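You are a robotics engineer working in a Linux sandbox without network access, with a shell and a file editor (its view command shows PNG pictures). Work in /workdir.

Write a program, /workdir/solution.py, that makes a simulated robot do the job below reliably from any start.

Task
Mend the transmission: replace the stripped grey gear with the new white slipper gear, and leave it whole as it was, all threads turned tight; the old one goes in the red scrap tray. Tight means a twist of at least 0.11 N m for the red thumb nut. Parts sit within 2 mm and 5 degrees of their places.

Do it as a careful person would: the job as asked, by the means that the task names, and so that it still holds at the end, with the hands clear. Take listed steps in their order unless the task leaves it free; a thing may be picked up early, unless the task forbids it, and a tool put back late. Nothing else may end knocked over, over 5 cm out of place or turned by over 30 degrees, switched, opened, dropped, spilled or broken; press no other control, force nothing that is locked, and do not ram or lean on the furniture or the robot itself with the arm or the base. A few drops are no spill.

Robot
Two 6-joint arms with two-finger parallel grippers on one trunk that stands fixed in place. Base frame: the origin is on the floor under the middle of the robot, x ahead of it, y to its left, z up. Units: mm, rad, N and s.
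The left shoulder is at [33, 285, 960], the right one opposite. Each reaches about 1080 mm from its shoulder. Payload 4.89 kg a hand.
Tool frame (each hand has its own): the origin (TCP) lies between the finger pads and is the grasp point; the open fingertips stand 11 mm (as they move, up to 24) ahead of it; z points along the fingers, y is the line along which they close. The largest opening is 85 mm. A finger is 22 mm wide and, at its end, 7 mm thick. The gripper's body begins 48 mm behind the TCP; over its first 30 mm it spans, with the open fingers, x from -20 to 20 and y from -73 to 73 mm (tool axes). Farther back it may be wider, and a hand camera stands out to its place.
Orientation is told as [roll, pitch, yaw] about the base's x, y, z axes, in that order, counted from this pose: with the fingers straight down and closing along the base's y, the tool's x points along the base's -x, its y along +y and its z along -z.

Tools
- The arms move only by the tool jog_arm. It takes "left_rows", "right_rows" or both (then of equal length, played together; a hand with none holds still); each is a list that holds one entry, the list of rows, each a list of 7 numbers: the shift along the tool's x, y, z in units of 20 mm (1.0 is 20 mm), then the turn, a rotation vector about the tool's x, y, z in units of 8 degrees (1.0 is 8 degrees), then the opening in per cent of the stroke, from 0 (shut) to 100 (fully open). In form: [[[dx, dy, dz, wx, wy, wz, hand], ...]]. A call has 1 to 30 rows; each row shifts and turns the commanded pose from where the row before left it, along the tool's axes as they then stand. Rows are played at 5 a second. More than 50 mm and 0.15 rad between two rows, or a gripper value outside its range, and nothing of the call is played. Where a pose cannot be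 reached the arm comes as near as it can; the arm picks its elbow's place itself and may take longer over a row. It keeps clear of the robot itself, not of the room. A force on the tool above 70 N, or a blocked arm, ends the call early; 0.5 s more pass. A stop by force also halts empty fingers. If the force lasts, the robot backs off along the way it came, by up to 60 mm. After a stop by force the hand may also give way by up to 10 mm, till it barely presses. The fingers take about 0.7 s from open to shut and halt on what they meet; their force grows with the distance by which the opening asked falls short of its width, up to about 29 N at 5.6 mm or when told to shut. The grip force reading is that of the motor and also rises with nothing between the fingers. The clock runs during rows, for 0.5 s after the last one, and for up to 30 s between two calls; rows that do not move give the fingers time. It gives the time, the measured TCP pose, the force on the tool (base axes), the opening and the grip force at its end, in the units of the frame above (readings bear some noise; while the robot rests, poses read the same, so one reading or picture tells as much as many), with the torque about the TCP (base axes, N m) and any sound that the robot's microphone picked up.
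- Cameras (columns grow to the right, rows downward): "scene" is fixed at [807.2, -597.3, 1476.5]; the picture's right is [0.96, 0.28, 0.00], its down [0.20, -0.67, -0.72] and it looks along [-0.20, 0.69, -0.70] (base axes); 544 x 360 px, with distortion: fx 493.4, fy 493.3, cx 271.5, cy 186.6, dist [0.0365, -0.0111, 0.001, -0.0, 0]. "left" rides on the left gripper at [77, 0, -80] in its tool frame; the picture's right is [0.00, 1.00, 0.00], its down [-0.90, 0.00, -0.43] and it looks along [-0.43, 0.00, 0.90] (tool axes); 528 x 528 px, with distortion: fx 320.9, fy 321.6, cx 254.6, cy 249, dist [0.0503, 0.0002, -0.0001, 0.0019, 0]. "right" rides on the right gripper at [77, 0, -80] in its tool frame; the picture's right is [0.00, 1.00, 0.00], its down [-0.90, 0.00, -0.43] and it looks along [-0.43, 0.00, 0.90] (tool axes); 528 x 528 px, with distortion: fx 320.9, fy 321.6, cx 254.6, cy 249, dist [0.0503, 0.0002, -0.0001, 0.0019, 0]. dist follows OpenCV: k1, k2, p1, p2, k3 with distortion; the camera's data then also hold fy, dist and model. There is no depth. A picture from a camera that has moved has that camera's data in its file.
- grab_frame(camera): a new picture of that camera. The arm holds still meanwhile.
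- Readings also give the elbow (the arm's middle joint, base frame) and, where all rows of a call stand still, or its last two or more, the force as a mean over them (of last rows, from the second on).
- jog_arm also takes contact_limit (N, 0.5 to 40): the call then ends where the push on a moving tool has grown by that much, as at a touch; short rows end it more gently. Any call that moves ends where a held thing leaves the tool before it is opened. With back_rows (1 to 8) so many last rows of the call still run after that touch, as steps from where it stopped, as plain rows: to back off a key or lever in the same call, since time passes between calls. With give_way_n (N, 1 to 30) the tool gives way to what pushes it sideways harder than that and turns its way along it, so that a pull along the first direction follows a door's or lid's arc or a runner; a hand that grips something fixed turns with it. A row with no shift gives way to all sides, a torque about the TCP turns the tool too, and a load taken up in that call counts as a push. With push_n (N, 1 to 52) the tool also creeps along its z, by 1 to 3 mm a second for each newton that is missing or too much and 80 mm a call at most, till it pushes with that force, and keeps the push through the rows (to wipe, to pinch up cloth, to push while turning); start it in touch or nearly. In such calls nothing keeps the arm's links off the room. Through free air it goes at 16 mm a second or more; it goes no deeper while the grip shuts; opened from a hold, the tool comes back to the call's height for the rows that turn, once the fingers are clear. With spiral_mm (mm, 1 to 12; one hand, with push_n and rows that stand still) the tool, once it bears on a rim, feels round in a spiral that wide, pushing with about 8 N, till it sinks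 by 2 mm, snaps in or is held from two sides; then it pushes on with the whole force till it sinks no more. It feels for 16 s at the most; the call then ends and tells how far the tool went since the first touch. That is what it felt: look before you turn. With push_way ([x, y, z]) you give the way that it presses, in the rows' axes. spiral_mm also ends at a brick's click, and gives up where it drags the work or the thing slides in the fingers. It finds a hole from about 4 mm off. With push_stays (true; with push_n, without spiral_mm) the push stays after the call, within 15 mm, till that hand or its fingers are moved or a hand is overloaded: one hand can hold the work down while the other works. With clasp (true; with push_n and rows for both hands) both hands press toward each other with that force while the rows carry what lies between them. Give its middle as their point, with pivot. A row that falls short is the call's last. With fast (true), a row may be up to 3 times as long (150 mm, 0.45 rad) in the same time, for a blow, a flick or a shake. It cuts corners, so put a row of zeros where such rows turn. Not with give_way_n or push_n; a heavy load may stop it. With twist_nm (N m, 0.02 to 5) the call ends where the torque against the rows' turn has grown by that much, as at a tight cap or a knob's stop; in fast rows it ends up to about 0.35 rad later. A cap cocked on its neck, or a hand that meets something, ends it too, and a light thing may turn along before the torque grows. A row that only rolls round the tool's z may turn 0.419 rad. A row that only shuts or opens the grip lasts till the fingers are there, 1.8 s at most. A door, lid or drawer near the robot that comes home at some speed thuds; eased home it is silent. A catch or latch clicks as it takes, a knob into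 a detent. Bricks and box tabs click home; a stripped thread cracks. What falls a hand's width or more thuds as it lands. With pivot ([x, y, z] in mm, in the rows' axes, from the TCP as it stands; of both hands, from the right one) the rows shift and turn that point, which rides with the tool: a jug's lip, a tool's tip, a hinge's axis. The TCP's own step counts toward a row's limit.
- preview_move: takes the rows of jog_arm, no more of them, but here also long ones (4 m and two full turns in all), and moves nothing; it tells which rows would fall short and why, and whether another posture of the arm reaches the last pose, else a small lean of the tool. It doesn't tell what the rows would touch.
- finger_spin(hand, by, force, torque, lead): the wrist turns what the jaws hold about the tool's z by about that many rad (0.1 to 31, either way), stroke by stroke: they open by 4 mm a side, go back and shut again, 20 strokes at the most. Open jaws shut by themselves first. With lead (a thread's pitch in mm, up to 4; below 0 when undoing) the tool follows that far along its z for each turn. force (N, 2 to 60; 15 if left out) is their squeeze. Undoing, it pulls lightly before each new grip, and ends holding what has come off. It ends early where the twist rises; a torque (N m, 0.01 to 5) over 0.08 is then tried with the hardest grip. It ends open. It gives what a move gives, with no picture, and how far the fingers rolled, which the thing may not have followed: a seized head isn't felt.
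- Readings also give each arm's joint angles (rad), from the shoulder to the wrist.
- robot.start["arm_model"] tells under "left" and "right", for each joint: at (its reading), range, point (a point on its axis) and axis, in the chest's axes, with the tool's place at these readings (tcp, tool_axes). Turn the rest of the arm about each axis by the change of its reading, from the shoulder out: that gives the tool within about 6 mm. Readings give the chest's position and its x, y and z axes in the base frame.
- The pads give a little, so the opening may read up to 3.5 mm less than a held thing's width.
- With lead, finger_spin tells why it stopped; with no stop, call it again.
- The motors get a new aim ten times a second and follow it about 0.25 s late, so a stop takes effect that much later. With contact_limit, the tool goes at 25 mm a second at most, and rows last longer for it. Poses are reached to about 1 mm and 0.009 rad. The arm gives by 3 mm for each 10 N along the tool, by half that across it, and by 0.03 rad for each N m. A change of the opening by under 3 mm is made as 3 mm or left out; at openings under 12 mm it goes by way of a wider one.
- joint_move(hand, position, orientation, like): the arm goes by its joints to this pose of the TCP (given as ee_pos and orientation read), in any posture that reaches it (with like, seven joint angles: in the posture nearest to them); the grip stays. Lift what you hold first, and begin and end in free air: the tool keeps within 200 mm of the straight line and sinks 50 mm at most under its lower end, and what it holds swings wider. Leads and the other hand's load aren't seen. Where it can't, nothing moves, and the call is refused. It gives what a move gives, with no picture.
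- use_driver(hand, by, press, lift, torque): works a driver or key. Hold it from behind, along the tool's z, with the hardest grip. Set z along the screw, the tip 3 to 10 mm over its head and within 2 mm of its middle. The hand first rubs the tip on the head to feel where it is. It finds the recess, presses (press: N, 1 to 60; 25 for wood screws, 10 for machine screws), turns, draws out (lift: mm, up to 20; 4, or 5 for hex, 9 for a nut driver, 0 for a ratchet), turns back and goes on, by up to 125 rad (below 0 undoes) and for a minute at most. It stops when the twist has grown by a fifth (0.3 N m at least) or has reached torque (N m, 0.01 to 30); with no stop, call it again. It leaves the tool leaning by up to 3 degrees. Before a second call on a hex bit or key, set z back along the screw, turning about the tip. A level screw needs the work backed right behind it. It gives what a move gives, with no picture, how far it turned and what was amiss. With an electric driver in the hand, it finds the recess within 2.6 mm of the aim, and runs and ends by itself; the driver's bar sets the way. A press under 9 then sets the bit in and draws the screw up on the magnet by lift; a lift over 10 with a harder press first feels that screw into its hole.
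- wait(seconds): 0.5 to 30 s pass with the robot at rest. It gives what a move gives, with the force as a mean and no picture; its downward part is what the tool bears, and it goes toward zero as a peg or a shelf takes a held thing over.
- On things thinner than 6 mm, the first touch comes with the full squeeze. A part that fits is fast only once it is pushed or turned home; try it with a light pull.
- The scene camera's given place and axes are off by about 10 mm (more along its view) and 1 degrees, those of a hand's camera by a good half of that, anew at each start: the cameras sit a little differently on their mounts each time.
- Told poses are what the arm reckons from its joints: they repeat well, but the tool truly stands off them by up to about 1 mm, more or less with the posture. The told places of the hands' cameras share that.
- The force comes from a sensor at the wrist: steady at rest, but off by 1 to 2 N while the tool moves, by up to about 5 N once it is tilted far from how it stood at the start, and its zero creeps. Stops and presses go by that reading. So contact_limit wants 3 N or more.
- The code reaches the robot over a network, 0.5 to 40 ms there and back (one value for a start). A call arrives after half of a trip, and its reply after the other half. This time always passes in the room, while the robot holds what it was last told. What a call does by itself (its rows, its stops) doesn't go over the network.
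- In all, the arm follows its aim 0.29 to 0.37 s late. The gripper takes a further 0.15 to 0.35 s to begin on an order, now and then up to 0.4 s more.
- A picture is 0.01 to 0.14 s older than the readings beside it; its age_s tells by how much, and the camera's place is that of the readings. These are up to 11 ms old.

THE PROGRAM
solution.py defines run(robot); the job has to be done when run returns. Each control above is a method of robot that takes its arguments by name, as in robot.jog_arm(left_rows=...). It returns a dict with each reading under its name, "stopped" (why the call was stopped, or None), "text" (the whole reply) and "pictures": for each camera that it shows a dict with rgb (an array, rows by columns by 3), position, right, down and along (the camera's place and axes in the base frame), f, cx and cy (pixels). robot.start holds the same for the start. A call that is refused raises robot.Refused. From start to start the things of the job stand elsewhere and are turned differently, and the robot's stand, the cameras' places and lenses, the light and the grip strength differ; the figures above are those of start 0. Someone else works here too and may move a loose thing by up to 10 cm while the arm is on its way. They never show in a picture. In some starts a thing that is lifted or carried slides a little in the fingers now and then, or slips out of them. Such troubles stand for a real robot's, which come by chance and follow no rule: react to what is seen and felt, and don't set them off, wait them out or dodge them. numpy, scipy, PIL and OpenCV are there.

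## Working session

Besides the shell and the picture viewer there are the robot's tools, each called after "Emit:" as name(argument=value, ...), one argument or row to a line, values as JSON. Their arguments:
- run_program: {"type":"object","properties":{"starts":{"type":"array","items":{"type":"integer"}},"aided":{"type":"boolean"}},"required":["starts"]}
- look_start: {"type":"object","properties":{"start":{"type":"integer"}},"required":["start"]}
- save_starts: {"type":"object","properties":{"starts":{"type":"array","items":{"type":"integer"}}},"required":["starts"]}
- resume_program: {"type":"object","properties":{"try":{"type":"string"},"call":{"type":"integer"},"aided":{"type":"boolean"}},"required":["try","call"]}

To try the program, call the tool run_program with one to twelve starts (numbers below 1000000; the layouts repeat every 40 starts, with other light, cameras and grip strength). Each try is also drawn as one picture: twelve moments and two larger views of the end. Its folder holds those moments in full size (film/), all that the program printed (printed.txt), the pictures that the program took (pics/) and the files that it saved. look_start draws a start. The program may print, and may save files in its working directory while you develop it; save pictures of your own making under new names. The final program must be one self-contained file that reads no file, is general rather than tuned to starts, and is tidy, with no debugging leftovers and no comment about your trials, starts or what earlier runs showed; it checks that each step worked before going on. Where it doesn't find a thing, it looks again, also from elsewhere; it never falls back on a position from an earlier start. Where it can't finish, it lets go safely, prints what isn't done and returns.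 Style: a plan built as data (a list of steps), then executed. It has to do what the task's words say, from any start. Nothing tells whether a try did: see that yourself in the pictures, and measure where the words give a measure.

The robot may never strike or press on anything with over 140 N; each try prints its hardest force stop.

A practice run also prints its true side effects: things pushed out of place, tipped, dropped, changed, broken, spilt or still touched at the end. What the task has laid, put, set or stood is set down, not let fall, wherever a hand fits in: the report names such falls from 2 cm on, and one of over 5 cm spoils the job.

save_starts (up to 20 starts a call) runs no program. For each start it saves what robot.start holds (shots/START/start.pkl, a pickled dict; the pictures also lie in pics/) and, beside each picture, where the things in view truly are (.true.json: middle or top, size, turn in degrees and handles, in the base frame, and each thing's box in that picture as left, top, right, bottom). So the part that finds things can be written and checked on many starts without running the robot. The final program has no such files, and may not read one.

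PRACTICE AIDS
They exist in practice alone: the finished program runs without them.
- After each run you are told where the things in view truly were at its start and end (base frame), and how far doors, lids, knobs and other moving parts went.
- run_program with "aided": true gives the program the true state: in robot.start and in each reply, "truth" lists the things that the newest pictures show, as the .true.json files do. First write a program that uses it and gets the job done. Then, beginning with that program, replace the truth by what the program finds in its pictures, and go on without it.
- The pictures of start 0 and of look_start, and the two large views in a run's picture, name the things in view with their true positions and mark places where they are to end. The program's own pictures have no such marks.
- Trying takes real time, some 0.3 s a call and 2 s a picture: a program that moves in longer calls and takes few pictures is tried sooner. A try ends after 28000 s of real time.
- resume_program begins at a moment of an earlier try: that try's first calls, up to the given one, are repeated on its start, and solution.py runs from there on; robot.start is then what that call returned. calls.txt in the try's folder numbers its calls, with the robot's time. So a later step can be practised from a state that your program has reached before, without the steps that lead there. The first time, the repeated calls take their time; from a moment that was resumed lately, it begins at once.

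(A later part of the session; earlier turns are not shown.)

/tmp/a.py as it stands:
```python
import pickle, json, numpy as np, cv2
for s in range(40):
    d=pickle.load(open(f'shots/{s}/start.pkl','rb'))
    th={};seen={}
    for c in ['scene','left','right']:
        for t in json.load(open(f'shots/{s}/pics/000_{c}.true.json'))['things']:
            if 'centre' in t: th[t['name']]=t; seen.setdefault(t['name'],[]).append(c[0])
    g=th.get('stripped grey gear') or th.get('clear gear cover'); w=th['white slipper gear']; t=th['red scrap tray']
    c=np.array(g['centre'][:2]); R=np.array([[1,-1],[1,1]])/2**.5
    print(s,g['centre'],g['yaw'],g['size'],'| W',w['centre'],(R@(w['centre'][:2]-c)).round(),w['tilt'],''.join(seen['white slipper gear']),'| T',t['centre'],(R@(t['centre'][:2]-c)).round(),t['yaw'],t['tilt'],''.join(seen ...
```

View /tmp/sc1.png

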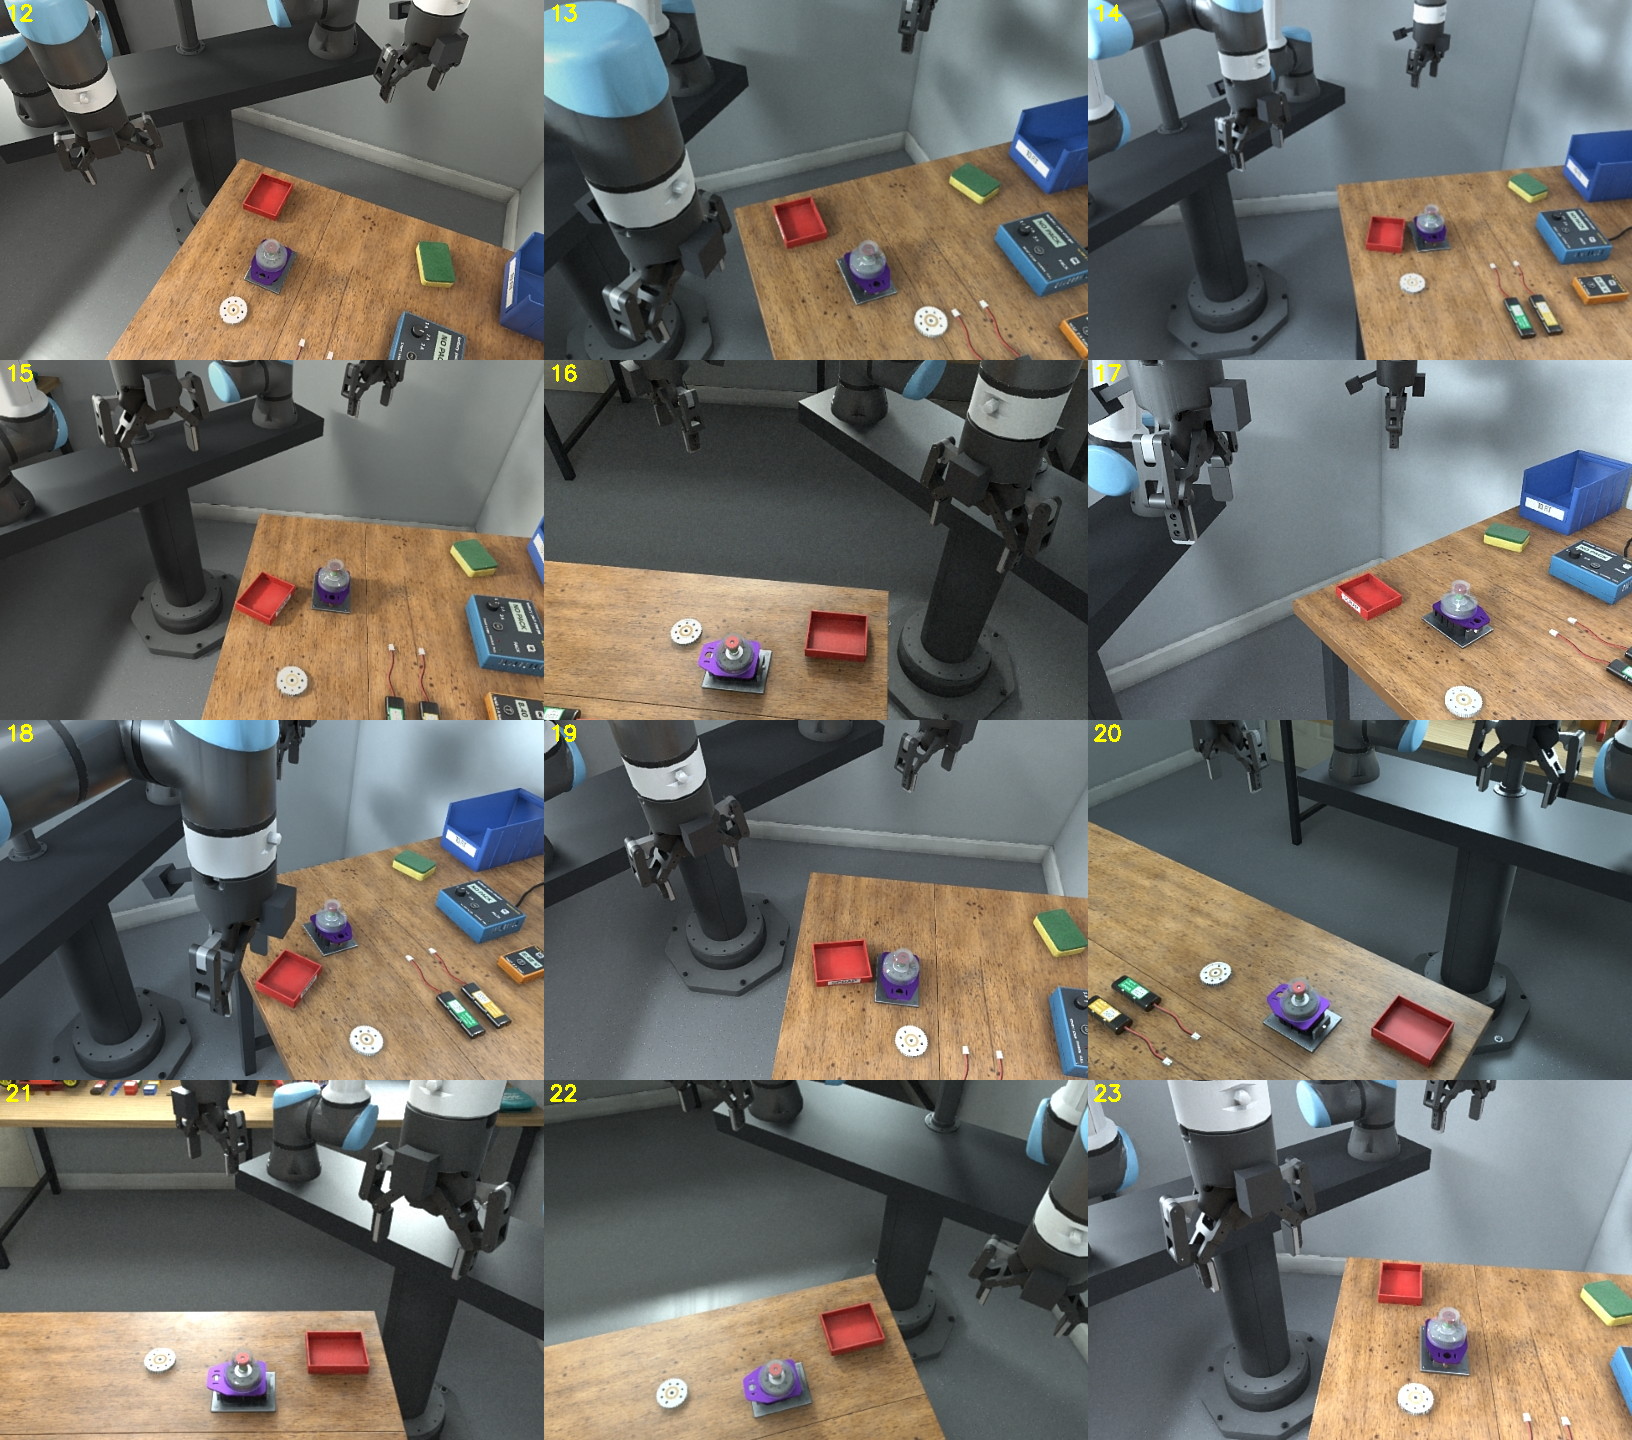

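```bash
cd /workdir; sed -i "s/t=th\['red scrap tray'\]/t=th.get('red scrap tray',dict(centre=[0,0,0],yaw=0,tilt=0)); seen.setdefault('red scrap tray',[])/" /tmp/a.py; python3 /tmp/a.py | tail -8; cat shots/33/pics/000_*.true.json | tr '{' '\n' | grep -i tray; python3 - <<'E'
import cv2,numpy as np
a=cv2.imread('/tmp/sc2.png');b=cv2.imread('/tmp/sc3.png')
cv2.imwrite('/tmp/x.png',cv2.resize(np.vstack([a,b[:720]]),None,fx=.75,fy=.75,interpolation=cv2.INTER_AREA))
E
```

```text
32 [721.0, 85.0, 798.0] -45.0 [54.0, 54.0, 8.0] | W [867.0, -130.0, 754.0] [255. -49.] 0 slr | T [638.0, 34.0, 764.0] [-23. -95.] 36.0 3 slr [64.0, 64.0, 51.0] [824.0, 835.0]
33 [615.0, 49.0, 798.0] -45.0 [54.0, 54.0, 8.0] | W [743.0, -157.0, 754.0] [236. -55.] 0 slr | T [0, 0, 0] [-400. -470.] 0 0  [64.0, 64.0, 51.0] [824.0, 835.0]
34 [721.0, 85.0, 798.0] -45.0 [54.0, 54.0, 8.0] | W [825.0, -83.0, 754.0] [192. -45.] 0 slr | T [552.0, 141.0, 761.0] [-159.  -80.] -45.0 0 slr [64.0, 64.0, 51.0] [824.0, 835.0]
35 [721.0, 14.0, 798.0] -45.0 [54.0, 54.0, 8.0] | W [754.0, -250.0, 754.0] [ 210. -163.] 0 slr | T [552.0, 71.0, 761.0] [-160.  -79.] -45.0 0 slr [64.0, 64.0, 51.0] [824.0, 835.0]
36 [686.0, -21.0, 798.0] -45.0 [54.0, 54.0, 8.0] | W [819.0, -111.0, 754.0] [158.  30.] 0 slr | T [682.0, -196.0, 761.0] [ 121. -127.] 152.0 0 slr [64.0, 64.0, 51.0] [824.0, 835.0]
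37 [686.0, 49.0, 798.0] -45.0 [54.0, 54.0, 8.0] | W [746.0, -143.0, 754.0] [178. -93.] 0 slr | T [516.0, 106.0, 761.0] [-161.  -80.] -45.0 0 slr [64.0, 64.0, 51.0] [824.0, 835.0]
38 [721.0, 14.0, 798.0] -45.0 [54.0, 54.0, 8.0] | W [704.0, -155.0, 754.0] [ 107. -132.] 0 slr | T [552.0, 71.0, 761.0] [-160.  -79.] -45.0 0 slr [64.0, 64.0, 51.0] [824.0, 835.0]
39 [721.0, 14.0, 798.0] -45.0 [54.0, 54.0, 8.0] | W [750.0, -98.0, 754.0] [100. -59.] 0 slr | T [552.0, 71.0, 761.0] [-160.  -79.] -45.0 0 slr [64.0, 64.0, 51.0] [824.0, 835.0]
"name": "red scrap tray", "top": [445.0, 106.0, 754.0], "size": [96.0, 76.0], "yaw": -45.0}, 
"name": "red scrap tray", "top": [445.0, 106.0, 754.0], "size": [96.0, 76.0], "yaw": -45.0}, 
"name": "red scrap tray", "top": [445.0, 106.0, 754.0], "size": [96.0, 76.0], "yaw": -45.0}, 
```

View /tmp/x.png

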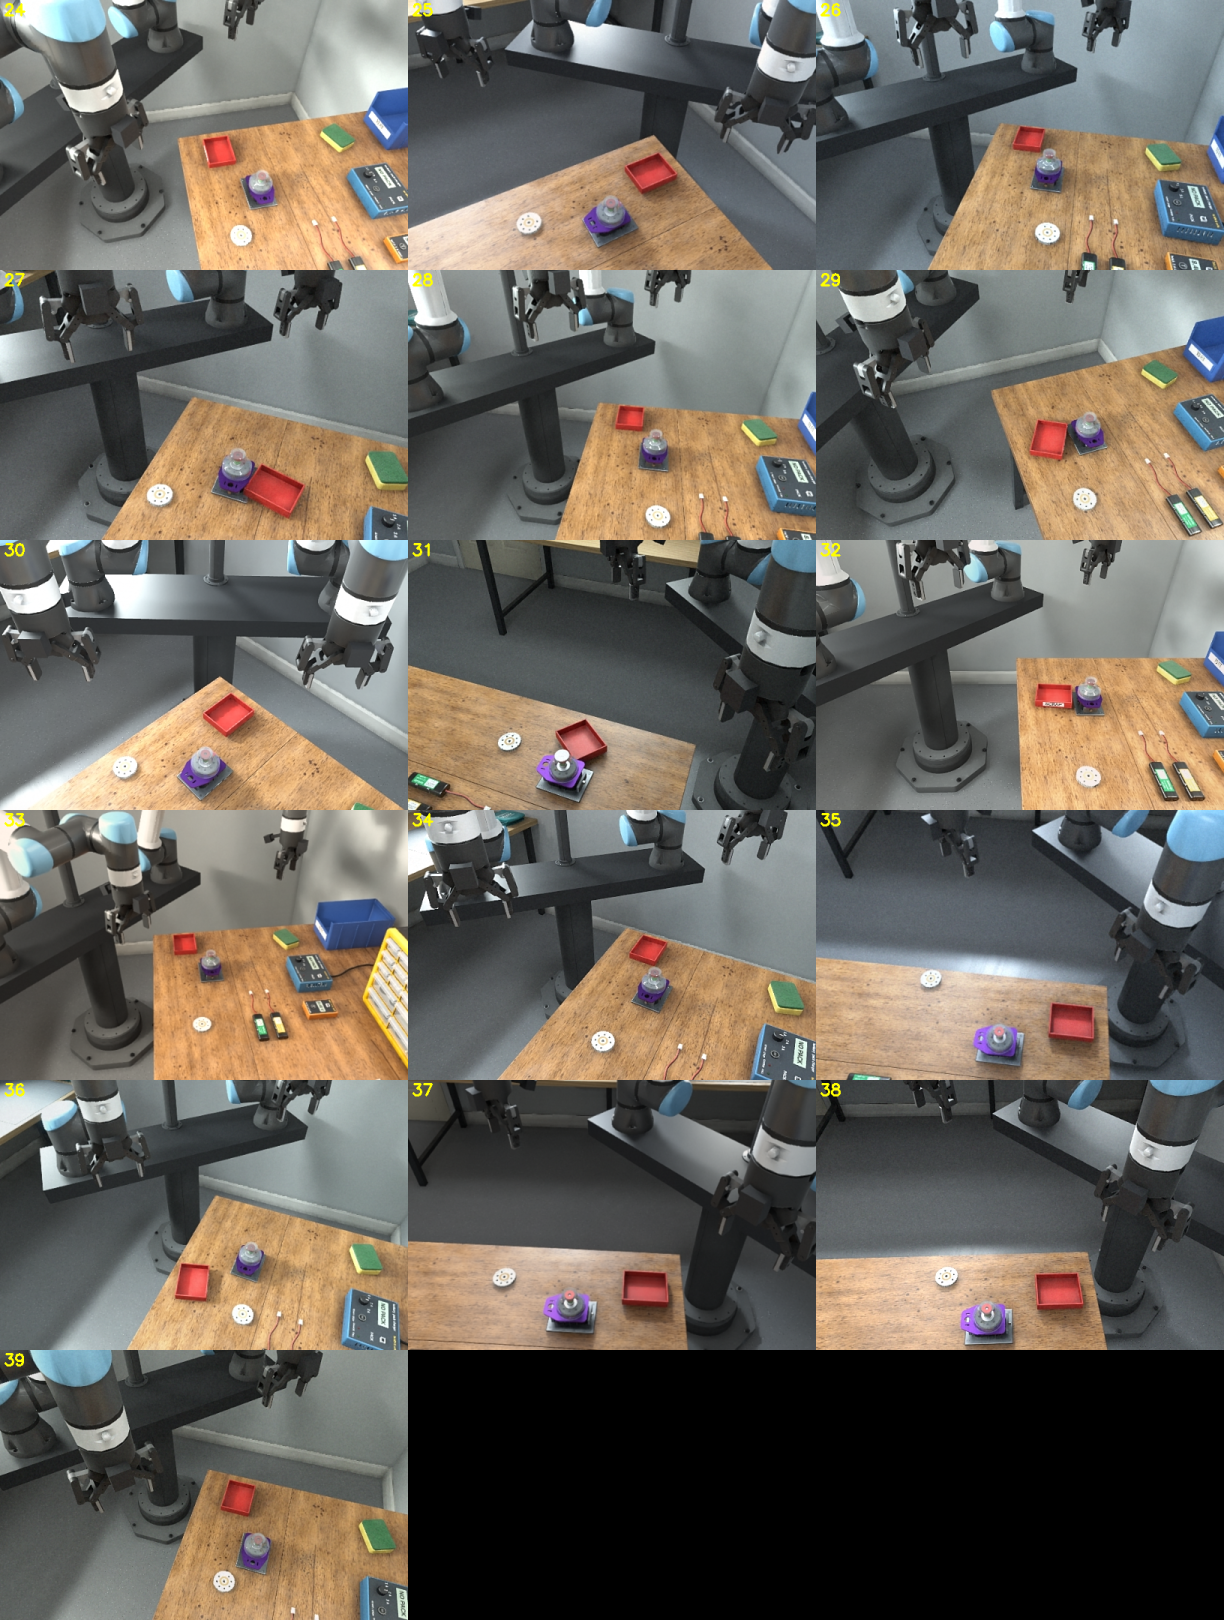

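```bash
mkdir -p /workdir/dev; cd /workdir/dev; cat > lib.py <<'E'
import numpy as np, cv2, pickle, time
from scipy.spatial.transform import Rotation as Rot
R0=np.diag([-1.,1.,-1.])
def Rz(a): return Rot.from_euler('z',a).as_matrix()
def down(yaw,pitch=0,roll=0): return Rz(yaw)@Rot.from_euler('y',pitch).as_matrix()@Rot.from_euler('x',roll).as_matrix()@R0
class Arm:
    def __init__(s,robot,hand):
        s.r=robot; s.h=hand; s.take(robot.start); s.open=min(100,s.gap/0.85); s.n=0
    def take(s,d):
        s.d=d; h=s.h
        s.p=np.array(d[h+'_ee_pos'],float); s.R=Rot.from_euler('xyz',d[h+'_orientation']).as_matrix()@R0
        s.gap=d[h+'_finger_gap']; s.f=np.array(d[h+'_ft_force']); s.t=np.array(d[h+'_wrist_torque']); s.gf=d[h+'_finger_force']
        return d
    def log(s,tag=''):
        d=s.d;h=s.h
        print(f"[{d['clock']:.1f}] {tag} p={s.p} o={d[h+'_orientation']} gap={s.gap} gf={s.gf} f={s.f} t={s.t} j={d[h+'_joint angles']} stop={d['stopped']}")
    def jog(s,rows,**k):
        return s.take(s.r.jog_arm(**{s.h+'_rows':[[list(map(float,r)) for r in rows]]},**k))
    def rows(s,p,R=None,step=40,astep=0.14,op=None,frm=None):
        p0,Ra=frm or (s.p,s.R)
        if R is None: R=Ra
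        if op is None: op=s.open
        rv=Rot.from_matrix(Ra.T@R).as_rotvec(); dp=np.array(p,float)-p0
        n=max(1,int(np.ceil(max(np.linalg.norm(dp)/step,np.linalg.norm(rv)/astep))))
        out=[]
        for i in range(n):
            Ri=Ra@Rot.from_rotvec(rv*i/n).as_matrix()
            out.append([*(Ri.T@dp/n/20),*(rv/n/np.radians(8)),op])
        return out
    def go(s,p,R=None,step=40,astep=0.14,op=None,hold=0,**k):
        if op is not None: s.open=op
        rows=s.rows(p,R,step,astep)+[[0]*6+[s.open]]*hold
        for i in range(0,len(rows),30):
            s.jog(rows[i:i+30],**k)
            if s.d['stopped']: break
        return s.d
    def grip(s,op,n=1):
        s.open=op; return s.jog([[0]*6+[op]]*n)
    def snap(s,name,cam=None):
        d=s.r.grab_frame(camera=cam or s.h)
        s.take(d)
        pic=d['pictures'][cam or s.h]
        pickle.dump(dict(pic=pic,p=s.p,R=s.R,gap=s.gap,truth=d.get('truth')),open(f'{name}.pkl','wb'))
        cv2.imwrite(f'{name}.png',pic['rgb'][:,:,::-1])
        return pic
def truth(d,name):
    for t in d.get('truth',[]):
        if t['name']==name and 'centre' in t: return t
CAM=np.array([77,0,-80.]); ALONG=np.array([-0.43,0,0.9])/np.hypot(.43,.9)
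def view(target,R,dist): return np.array(target,float)-R@(CAM+ALONG*dist)
E
cat > e1.py <<'E'
def run(robot):
    print(robot.start['truth'])
    a=Arm(robot,'right')
    c=np.array(truth(robot.start,'stripped grey gear')['centre']); w=np.array(truth(robot.start,'white slipper gear')['centre'])
    L=Arm(robot,'left'); L.go([450,400,1100]); L.log('left'); 
    a.go([c[0],c[1],950],down(0)); a.log('above'); print(a.d['text']); print(a.d.keys(), a.d['pictures'].keys())
    a.go([c[0],c[1],860],down(0)); a.log('above'); a.snap('v0')
    for i,(yaw,pitch,dist) in enumerate([(0,0.44,150),(0,-0.3,170),(0.8,-0.5,170),(-0.8,-0.5,170)]):
        R=down(yaw,pitch); p=view(c+[0,0,15],R,dist)
        if p[2]<800: p[2]=800
        a.go([*a.p[:2],920]); a.go([*p[:2],920],R); 
        p=view(c+[0,0,15],R,dist+ (0 if pitch>0 else 10))
        print('target',p)
        a.go(p,R,contact_limit=5); a.log('v'); a.snap(f'v{i+1}')
    a.go([*a.p[:2],920]); 
    a.go([w[0],w[1],900],down(0)); a.go([w[0],w[1],790],down(0)); a.log('w'); a.snap('w0')
    R=down(0,0.44); a.go(view(w,R,140),R); a.snap('w1'); a.log('w1')
    a.go([*a.p[:2],920]); 
E
cat lib.py e1.py > ../solution.py
```

```text
(no output)
```

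Emit:
run_program(
  starts=[4],
  aided=true,
)

```text
start 4: the program crashed; ended at 6 s after 4 calls; force stops 0; side effects: none; picture: runs/003_start4/film.png
truly, at the start (base frame, mm): white slipper gear middle [761.0, -115.0, 754.0], turned -92.0 degrees; silver pressure plate middle [721.0, 14.0, 807.0], turned -45.0 degrees; green slipper spring middle [721.0, 14.0, 818.0], turned -45.0 degrees; red thumb nut middle [721.0, 14.0, 829.0], turned -45.0 degrees; clear gear cover middle [721.0, 14.0, 815.0], turned -45.0 degrees; stripped grey gear middle [721.0, 14.0, 798.0], turned -45.0 degrees; red scrap tray top [552.0, 71.0, 754.0], turned -45.0 degrees; red scrap tray middle [552.0, 71.0, 761.0], turned -45.0 degrees
truly, at the end (base frame, mm): white slipper gear middle [761.0, -115.0, 754.0], turned -92.0 degrees; silver pressure plate middle [721.0, 14.0, 807.0], turned -45.0 degrees; green slipper spring middle [721.0, 14.0, 818.0], turned -45.0 degrees; red thumb nut middle [721.0, 14.0, 829.0], turned -45.0 degrees; clear gear cover middle [721.0, 14.0, 815.0], turned -45.0 degrees; stripped grey gear middle [721.0, 14.0, 798.0], turned -45.0 degrees; red scrap tray top [552.0, 71.0, 754.0], turned -45.0 degrees; green pack plug middle [889.0, 13.0, 753.0], turned 49.0 degrees; red scrap tray middle [552.0, 71.0, 761.0], turned -45.0 degrees; green pack lead middle [926.0, -29.0, 753.0]; gold pack plug middle [928.0, 52.0, 753.0], turned 49.0 degrees; gold pack lead middle [965.0, 10.0, 753.0]; charge current dial middle [955.0, 203.0, 806.0], turned to 0.0 degrees (shut -60.0, open 60.0); green label pack middle [993.0, -95.0, 758.0], turned -45.0 degrees; charger start key middle [987.0, 171.0, 800.0], slid to -0.0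 (shut 0.0, open 2.0); gold label pack middle [1032.0, -57.0, 758.0], turned -45.0 degrees
truly, parts that move: charge current dial turns from -60 (shut) to 60 (open) degrees: 0 at the start, 0 to 0 on the way, 0 at the end; charger start key slides from 0 (shut) to 2 (open) mm: -0 at the start, -0 to -0 on the way, -0 at the end
 'yaw': -45.0, 'tilt': 0, 'foot_top_z': [750.0, 772.0]}]
[1.7] left p=[ 449.7  399.6 1099.7] o=[-0.004, -0.002, 0.002] gap=85.1 gf=0.1 f=[ 0.3 -0.2 -0.4] t=[ 0.03  0.04 -0.01] j=[-0.302, -0.3, 0.0, 1.932, 1.634, 1.567, -0.3] stop=None
[4.2] above p=[720.2  14.3 949.3] o=[-0.002, 0.002, 0.0] gap=85.1 gf=0.0 f=[-0.3  0.2  0.1] t=[-0.05 -0.07  0.06] j=[0.412, 0.766, 0.0, 0.997, 1.759, 1.573, 0.412] stop=None
clock: 4.2
left_ee_pos: [449.9, 399.5, 1099.8]
left_orientation: [0.0, -0.002, 0.002]
left_ft_force: [0.2, -0.3, -0.3]
left_wrist_torque: [0.02, 0.01, 0.0]
left_finger_gap: 85.1
left_finger_force: 0.1
left_joint angles: [-0.298, -0.298, 0.0, 1.93, 1.634, 1.571, -0.297]
left_elbow: [-57.0, 376.9, 1366.2]
right_ee_pos: [720.2, 14.3, 949.3]
right_orientation: [-0.002, 0.002, 0.0]
right_ft_force: [-0.3, 0.2, 0.1]
right_wrist_torque: [-0.05, -0.07, 0.06]
right_finger_gap: 85.1
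right_finger_force: 0.0
right_joint angles: [0.412, 0.766, 0.0, 0.997, 1.759, 1.573, 0.412]
right_elbow: [327.0, -296.0, 1265.9]
right joints allow a turn about the tool's z of: [2.618, -3.316]
chest position: [-0.2, -0.0, 960.1]
chest axes: [[1.0, 0.0001, 0.0], [-0.0001, 1.0, 0.0], [0.0, 0.0, 1.0]]
dict_keys(['stopped', 'text', 'clock', 'left_ee_pos', 'left_orientation', 'left_ft_force', 'left_wrist_torque', 'left_finger_gap', 'left_finger_force', 'left_joint angles', 'left_elbow', 'right_ee_pos', 'right_orientation', 'right_ft_force', 'right_wrist_torque', 'right_finger_gap', 'right_finger_force', 'right_joint angles', 'right_elbow', "right joints allow a turn about the tool's z of", 'chest position', 'chest axes', 'truth', 'pictures']) dict_keys([])
[5.5] above p=[722.1  14.3 860.3] o=[0.0, 0.002, 0.0] gap=85.1 gf=0.2 f=[-0.2 -0.2  0.4] t=[ 0.03 -0.06  0.03] j=[0.41, 0.836, 0.0, 1.107, 1.941, 1.571, 0.41] stop=None
Traceback (most recent call last):
  File "solution.py", line 57, in run
    a.go([c[0],c[1],860],down(0)); a.log('above'); a.snap('v0')
                                                   ~~~~~~^^^^^^
  File "solution.py", line 41, in snap
    s.take(d)
    ~~~~~~^^^
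  File "solution.py", line 11, in take
    s.p=np.array(d[h+'_ee_pos'],float); s.R=Rot.from_euler('xyz',d[h+'_orientation']).as_matrix()@R0
                 ~^^^^^^^^^^^^^
KeyError: 'right_ee_pos'
```

```bash
cd /workdir/dev; python3 - <<'E'
s=open('lib.py').read()
s=s.replace("        s.take(d)\n        pic=","        pic=")
open('lib.py','w').write(s)
E
sed -i "s/a.log('above'); a.snap('v0')/a.log('above'); a.snap('v0'); d=robot.grab_frame(camera='right'); print(d.keys(), d['text'], {k:v for k,v in d['pictures']['right'].items() if k!='rgb'})/; s/    print(robot.start\['truth'\])//; s/print(a.d\['text'\]);//" e1.py; cat lib.py e1.py > ../solution.py
```

```text
(no output)
```

Emit:
run_program(
  starts=[4],
  aided=true,
)

```text
start 4: the program ran to its end; ended at 34 s after 28 calls; force stops 0; side effects: none; picture: runs/004_start4/film.png
truly, at the start (base frame, mm): white slipper gear middle [761.0, -115.0, 754.0], turned -92.0 degrees; silver pressure plate middle [721.0, 14.0, 807.0], turned -45.0 degrees; green slipper spring middle [721.0, 14.0, 818.0], turned -45.0 degrees; red thumb nut middle [721.0, 14.0, 829.0], turned -45.0 degrees; clear gear cover middle [721.0, 14.0, 815.0], turned -45.0 degrees; stripped grey gear middle [721.0, 14.0, 798.0], turned -45.0 degrees; red scrap tray top [552.0, 71.0, 754.0], turned -45.0 degrees; red scrap tray middle [552.0, 71.0, 761.0], turned -45.0 degrees
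truly, at the end (base frame, mm): white slipper gear middle [761.0, -115.0, 754.0], turned -92.0 degrees; silver pressure plate middle [721.0, 14.0, 807.0], turned -45.0 degrees; green slipper spring middle [721.0, 14.0, 818.0], turned -45.0 degrees; red thumb nut middle [721.0, 14.0, 829.0], turned -45.0 degrees; clear gear cover middle [721.0, 14.0, 815.0], turned -45.0 degrees; stripped grey gear middle [721.0, 14.0, 798.0], turned -45.0 degrees; red scrap tray top [552.0, 71.0, 754.0], turned -45.0 degrees; green pack lead middle [926.0, -29.0, 753.0]; green label pack middle [993.0, -95.0, 758.0], turned -45.0 degrees; gold pack lead middle [965.0, 10.0, 753.0]; gold pack plug middle [928.0, 52.0, 753.0], turned 49.0 degrees; gold label pack middle [1032.0, -57.0, 758.0], turned -45.0 degrees; red scrap tray middle [552.0, 71.0, 761.0], turned -45.0 degrees; load test key middle [1083.0, 58.0, 778.0], slid to -0.0 (shut 0.0, open 2.0); charger start key middle [987.0, 171.0, 800.0], slid to -0.0 (shut 0.0, open 2.0); charge current dial middle [955.0, 203.0, 806.0], turned to 0.0 degrees (shut -60.0, open 60.0)
truly, parts that move: charge current dial turns from -60 (shut) to 60 (open) degrees: 0 at the start, 0 to 0 on the way, 0 at the end; charger start key slides from 0 (shut) to 2 (open) mm: -0 at the start, -0 to -0 on the way, -0 at the end; load test key slides from 0 (shut) to 2 (open) mm: -0 at the start, -0 to -0 on the way, -0 at the end
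-0.01] j=[-0.302, -0.3, 0.0, 1.932, 1.634, 1.567, -0.3] stop=None
[4.2] above p=[720.2  14.3 949.3] o=[-0.002, 0.002, 0.0] gap=85.1 gf=0.0 f=[-0.3  0.2  0.1] t=[-0.05 -0.07  0.06] j=[0.412, 0.766, 0.0, 0.997, 1.759, 1.573, 0.412] stop=None
dict_keys(['stopped', 'text', 'clock', 'left_ee_pos', 'left_orientation', 'left_ft_force', 'left_wrist_torque', 'left_finger_gap', 'left_finger_force', 'left_joint angles', 'left_elbow', 'right_ee_pos', 'right_orientation', 'right_ft_force', 'right_wrist_torque', 'right_finger_gap', 'right_finger_force', 'right_joint angles', 'right_elbow', "right joints allow a turn about the tool's z of", 'chest position', 'chest axes', 'truth', 'pictures']) dict_keys([])
[5.5] above p=[722.1  14.3 860.3] o=[0.0, 0.002, 0.0] gap=85.1 gf=0.2 f=[-0.2 -0.2  0.4] t=[ 0.03 -0.06  0.03] j=[0.41, 0.836, 0.0, 1.107, 1.941, 1.571, 0.41] stop=None
dict_keys(['stopped', 'text', 'taken', 'truth', 'pictures']) taken {'position': array([645.9,  14.7, 939.9]), 'right': array([ 0.0013,  1.    , -0.0014]), 'down': array([ 9.027e-01, -5.000e-04,  4.303e-01]), 'along': array([ 0.4303, -0.0018, -0.9027]), 'f': 320.9, 'cx': 254.6, 'cy': 249.0, 'fy': 321.6, 'dist': array([ 0.0503,  0.0002, -0.0001,  0.0019,  0.    ]), 'model': 'radial', 'age_s': 0.101}
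target [755.73387863  14.         857.82008085]
[10.6] v p=[752.   12.7 878.1] o=[0.003, 0.413, -0.005] gap=85.1 gf=0.0 f=[-0.6 -0.1 -0.5] t=[-0.05 -0.04  0.07] j=[0.351, 1.309, 0.0, 0.087, 1.009, 1.426, 0.328] stop=None
target [696.07338105  14.         891.55699863]
[15.4] v p=[696.7  14.1 891.4] o=[0.0, -0.298, 0.002] gap=85.1 gf=0.0 f=[-0.3  0.2  0.9] t=[ 0.   -0.05 -0.04] j=[0.466, 0.672, 0.0, 1.424, 2.363, 1.703, 0.445] stop=None
target [693.10622347 -14.72050782 885.03893411]
[20.4] v p=[692.5 -15.4 884.7] o=[0.0, -0.496, 0.796] gap=85.1 gf=0.0 f=[-0.7  0.   0.2] t=[ 0.02 -0.14 -0.06] j=[0.318, 0.597, 0.0, 1.689, 2.733, 1.349, -0.429] stop=None
target [693.10622347  42.72050782 885.03893411]
[26.5] v p=[693.3  42.5 885. ] o=[0.005, -0.499, -0.804] gap=85.1 gf=0.0 f=[0.6 0.5 0.5] t=[ 0.02  0.07 -0.04] j=[0.606, 0.813, 0.0, 1.19, 2.096, 2.061, 1.384] stop=None
[30.9] w p=[ 760.8 -115.2  789.2] o=[0.0, 0.002, -0.002] gap=85.1 gf=0.0 f=[-0.4  0.1  0. ] t=[-0.04 -0.06  0.05] j=[0.234, 0.853, 0.0, 1.276, 2.128, 1.569, 0.236] stop=None
[32.4] w1 p=[ 795.5 -114.7  789.4] o=[0.002, 0.438, 0.002] gap=85.1 gf=0.0 f=[-0.4  0.3 -0.9] t=[-0.09  0.05  0.07] j=[0.197, 1.239, 0.0, 0.456, 1.264, 1.485, 0.178] stop=None
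```

```bash
cd /workdir/runs/004_start4; ls . pics; cat calls.txt | head -10; cat > /workdir/dev/mont.py <<'E'
import sys,cv2,numpy as np
# mont.py out cols scale crop(x0,y0,x1,y1|-) files
out,cols,sc,crop=sys.argv[1],int(sys.argv[2]),float(sys.argv[3]),sys.argv[4]
ims=[]
for f in sys.argv[5:]:
    im=cv2.imread(f)
    if crop!='-':
        x0,y0,x1,y1=map(int,crop.split(',')); im=im[y0:y1,x0:x1]
    im=cv2.resize(im,None,fx=sc,fy=sc,interpolation=cv2.INTER_CUBIC if sc>1 else cv2.INTER_AREA)
    if ims and im.shape!=ims[0].shape: im=cv2.resize(im,ims[0].shape[1::-1])
    p=f.split('/'); cv2.putText(im,(p[-2][:14]+'/' if len(p)>1 else '')+p[-1][:-4],(4,14),0,0.45,(0,255,255),1); ims.append(im)
while len(ims)%cols: ims.append(np.zeros_like(ims[0]))
cv2.imwrite(out,np.vstack([np.hstack(ims[i:i+cols]) for i in range(0,len(ims),cols)]))
E
python3 /workdir/dev/mont.py /tmp/x.png 3 1.6 100,100,420,420 v0.png v1.png v2.png v3.png v4.png w1.png
```

```text
.:
calls.txt
film
film.png
pics
printed.txt
solution.py
v0.pkl
v0.png
v1.pkl
v1.png
v2.pkl
v2.png
v3.pkl
v3.png
v4.pkl
v4.png
w0.pkl
w0.png
w1.pkl
w1.png

pics:
000_left.json
000_left.png
000_right.json
000_right.png
000_scene.json
000_scene.png
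005_right.json
005_right.png
006_right.json
006_right.png
011_right.json
011_right.png
015_right.json
015_right.png
020_right.json
020_right.png
025_right.json
025_right.png
030_right.json
030_right.png
032_right.json
032_right.png
1 1.7 s jog_arm
2 4.2 s jog_arm
3 5.5 s jog_arm
4 5.5 s grab_frame
5 5.6 s grab_frame
6 6.7 s jog_arm
7 8.2 s jog_arm
8 10.6 s jog_arm
9 10.6 s grab_frame
10 11.5 s jog_arm
```

View /tmp/x.png

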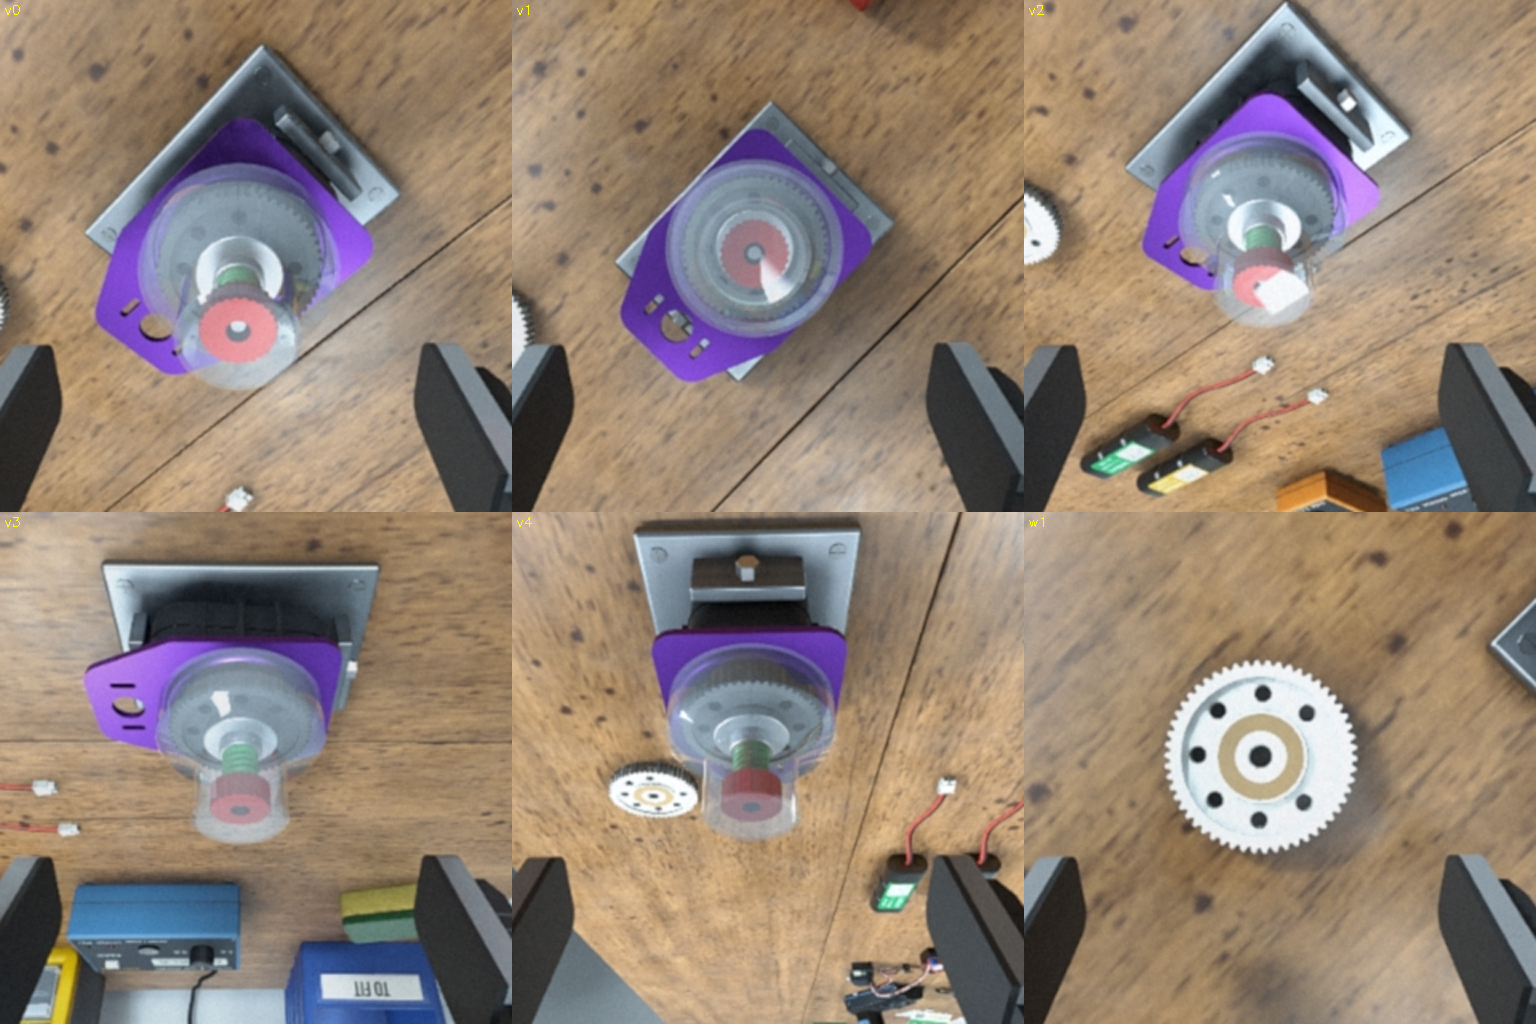

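```bash
cd /workdir/runs/004_start4; python3 /workdir/dev/mont.py /tmp/x.png 2 4 160,170,350,360 v0.png v1.png v3.png v4.png
```

```text
(no output)
```

View /tmp/x.png

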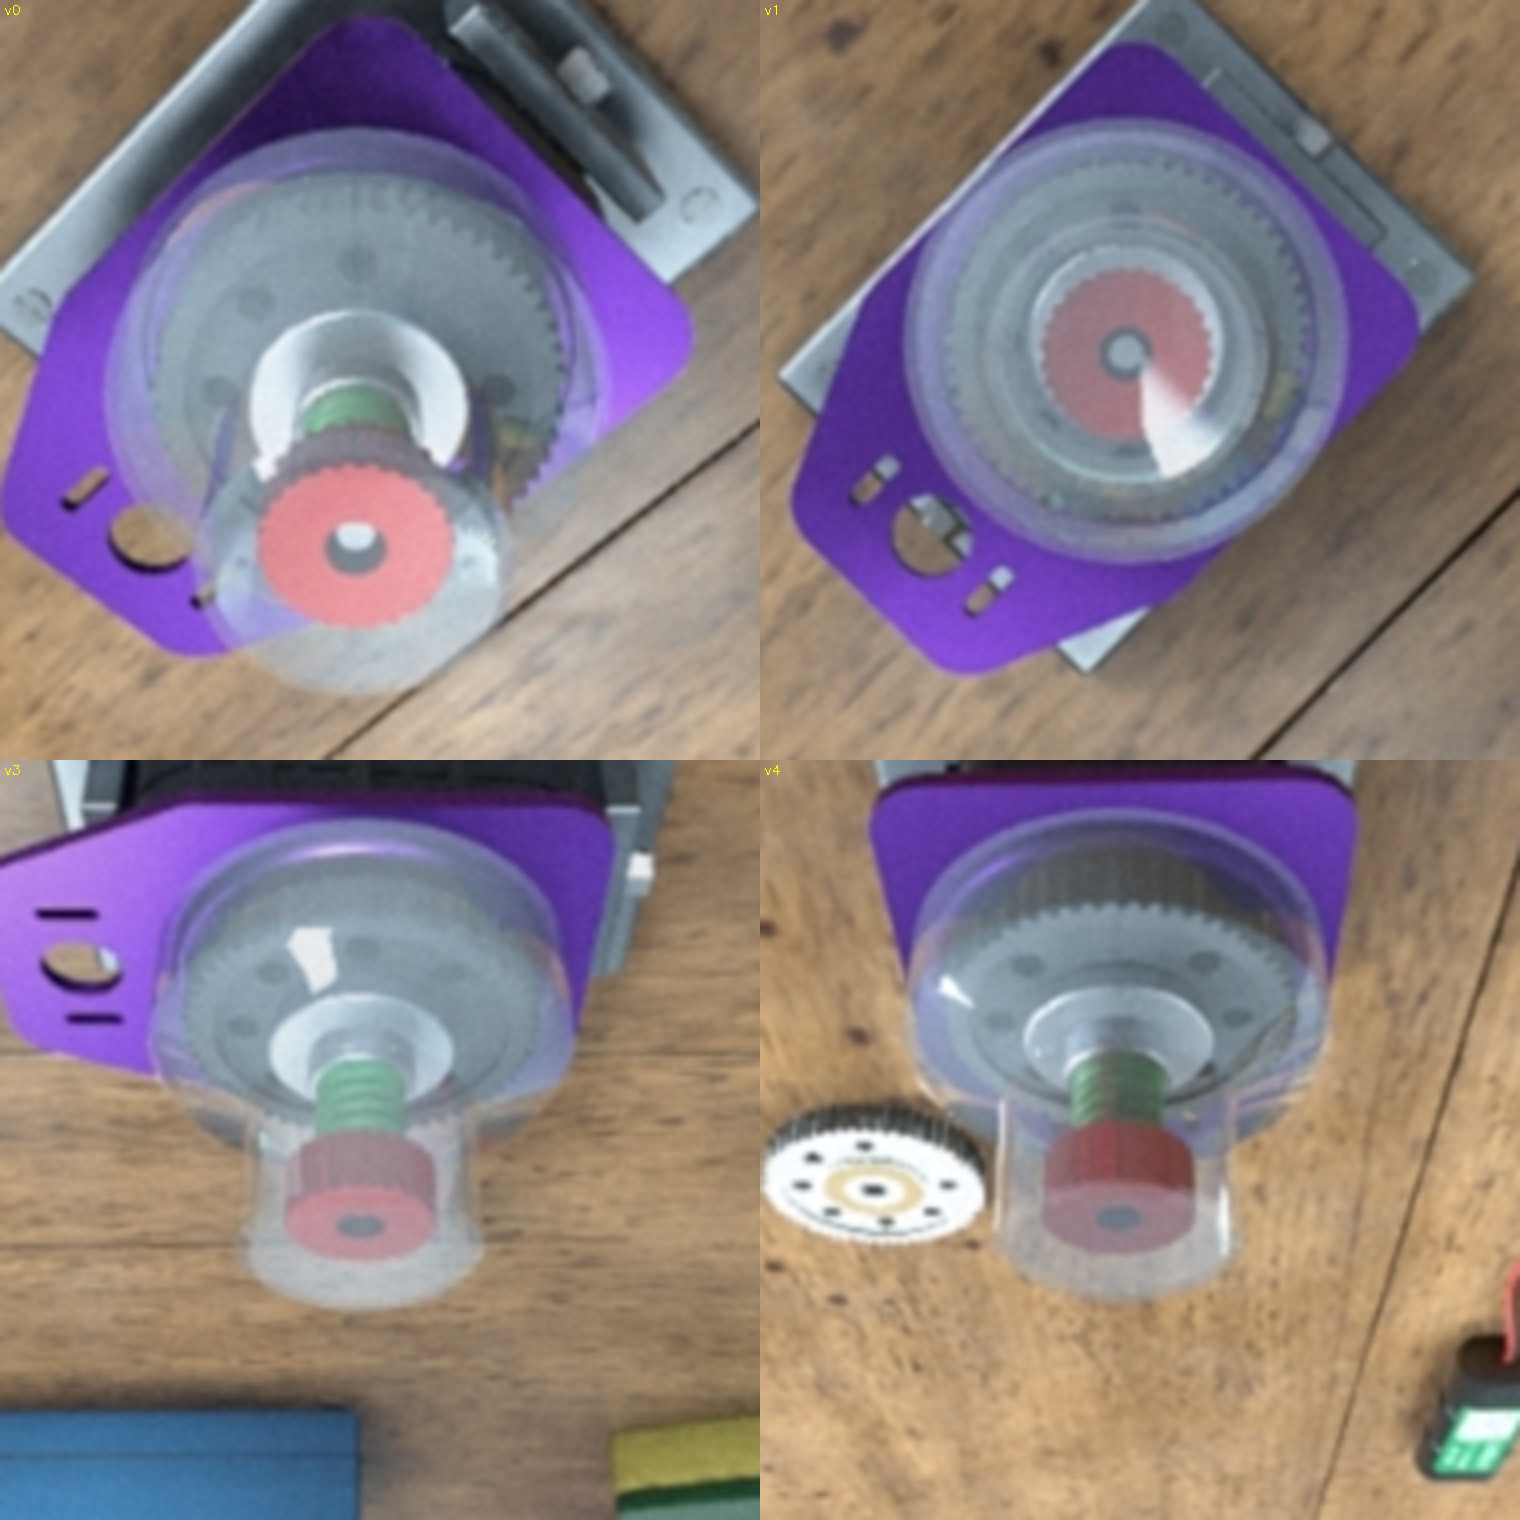

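View /workdir/runs/004_start4/film.png

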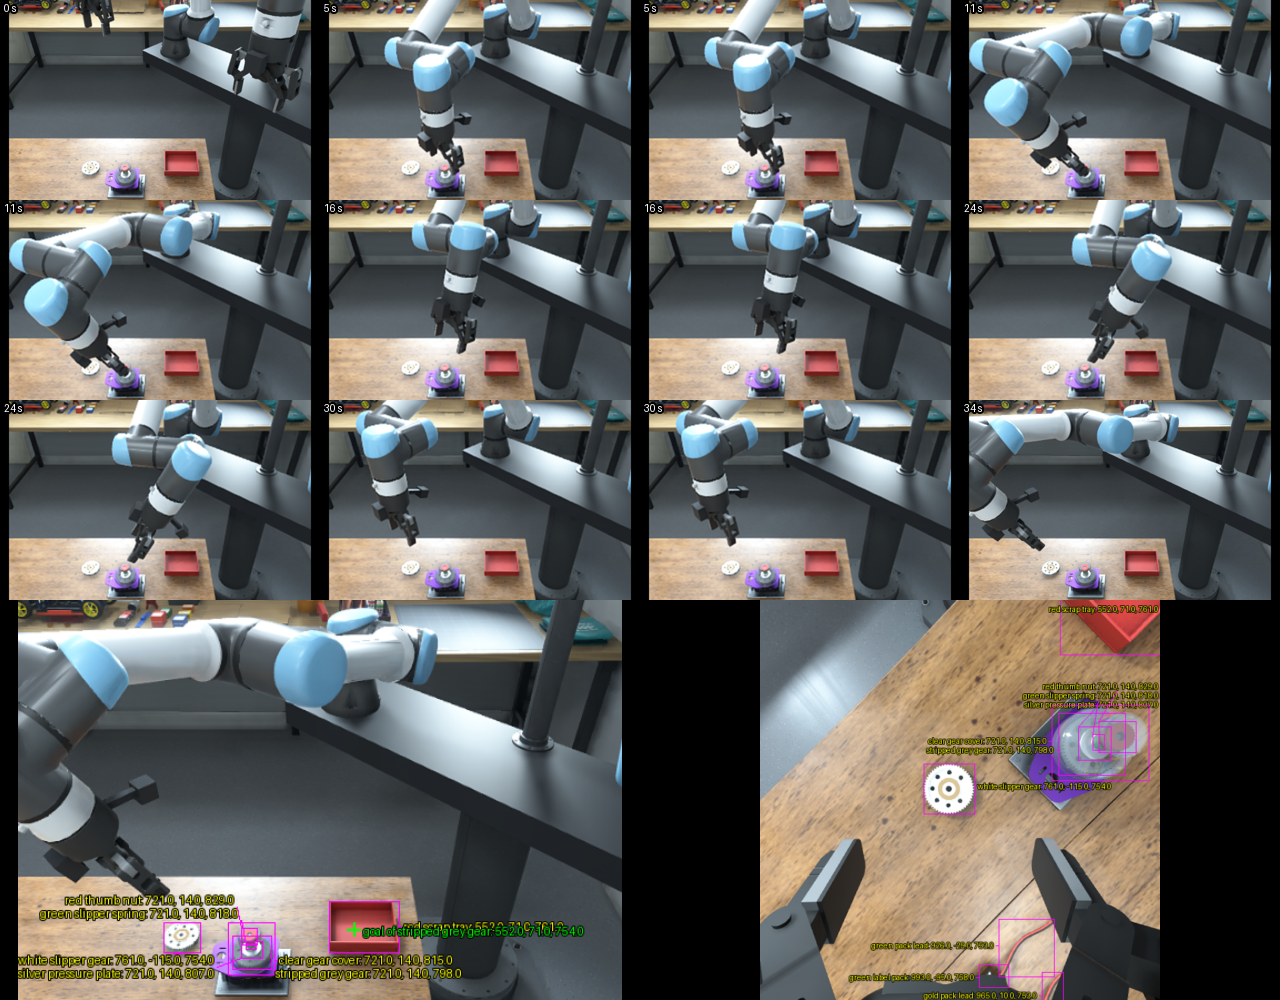

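```bash
cd /workdir/dev; cat > e2.py <<'E'
def run(robot):
    np.set_printoptions(precision=2,suppress=True)
    a=Arm(robot,'right')
    c=np.array(truth(robot.start,'stripped grey gear')['centre']); w=np.array(truth(robot.start,'white slipper gear')['centre'])
    L=Arm(robot,'left'); L.go([450,400,1100])
    cp,cR=a.p.copy(),a.R.copy()
    def mv(p,R=None,hold=0,step=40,**k):
        nonlocal cp,cR
        if R is None: R=cR
        a.jog(a.rows(p,R,frm=(cp,cR),step=step)+[[0]*6+[a.open]]*hold,**k); cp=np.array(p,float); cR=R
        print('t',a.d['clock'],'cmd',cp,'err',a.p-cp,Rot.from_matrix(a.R@cR.T).as_rotvec()*1000,'f',a.f,'gap',a.gap,a.d['stopped'])
    mv([660,-60,900],down(0)); mv(cp,hold=2); mv(cp,hold=2)
    mv([660,-60,800]); mv(cp,hold=2)
    for i in range(6): mv(cp+[0.3,0,0])
    for i in range(6): mv(cp+[-0.3,0,0])
    for i in range(4): mv(cp+[0,0.3,0])
    for i in range(4): mv(cp+[0,-0.3,0])
    for i in range(3): mv(cp+[0,0,-0.3])
    mv(cp,down(0.8)); mv(cp,hold=2); mv(cp,down(-0.8)); mv(cp,hold=2); mv(cp,down(0))
    for op in [100,80,64,50,35,25,16,0]:
        a.grip(op); mv([660,-60,780])
        mv([660,-60,755],step=2,contact_limit=3); print(a.d['text'].split('\n')[0] if op!=100 else a.d['text']); p=a.p.copy(); f=a.f.copy()
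        d=robot.wait(seconds=0.5); a.take(d); print('  op',op,'gap',a.gap,'z',p[2],a.p[2],'f',f,a.f)
        cp=a.p.copy(); mv(cp+[0,0,20])
E
cat lib.py e2.py > ../solution.py
```

```text
(no output)
```

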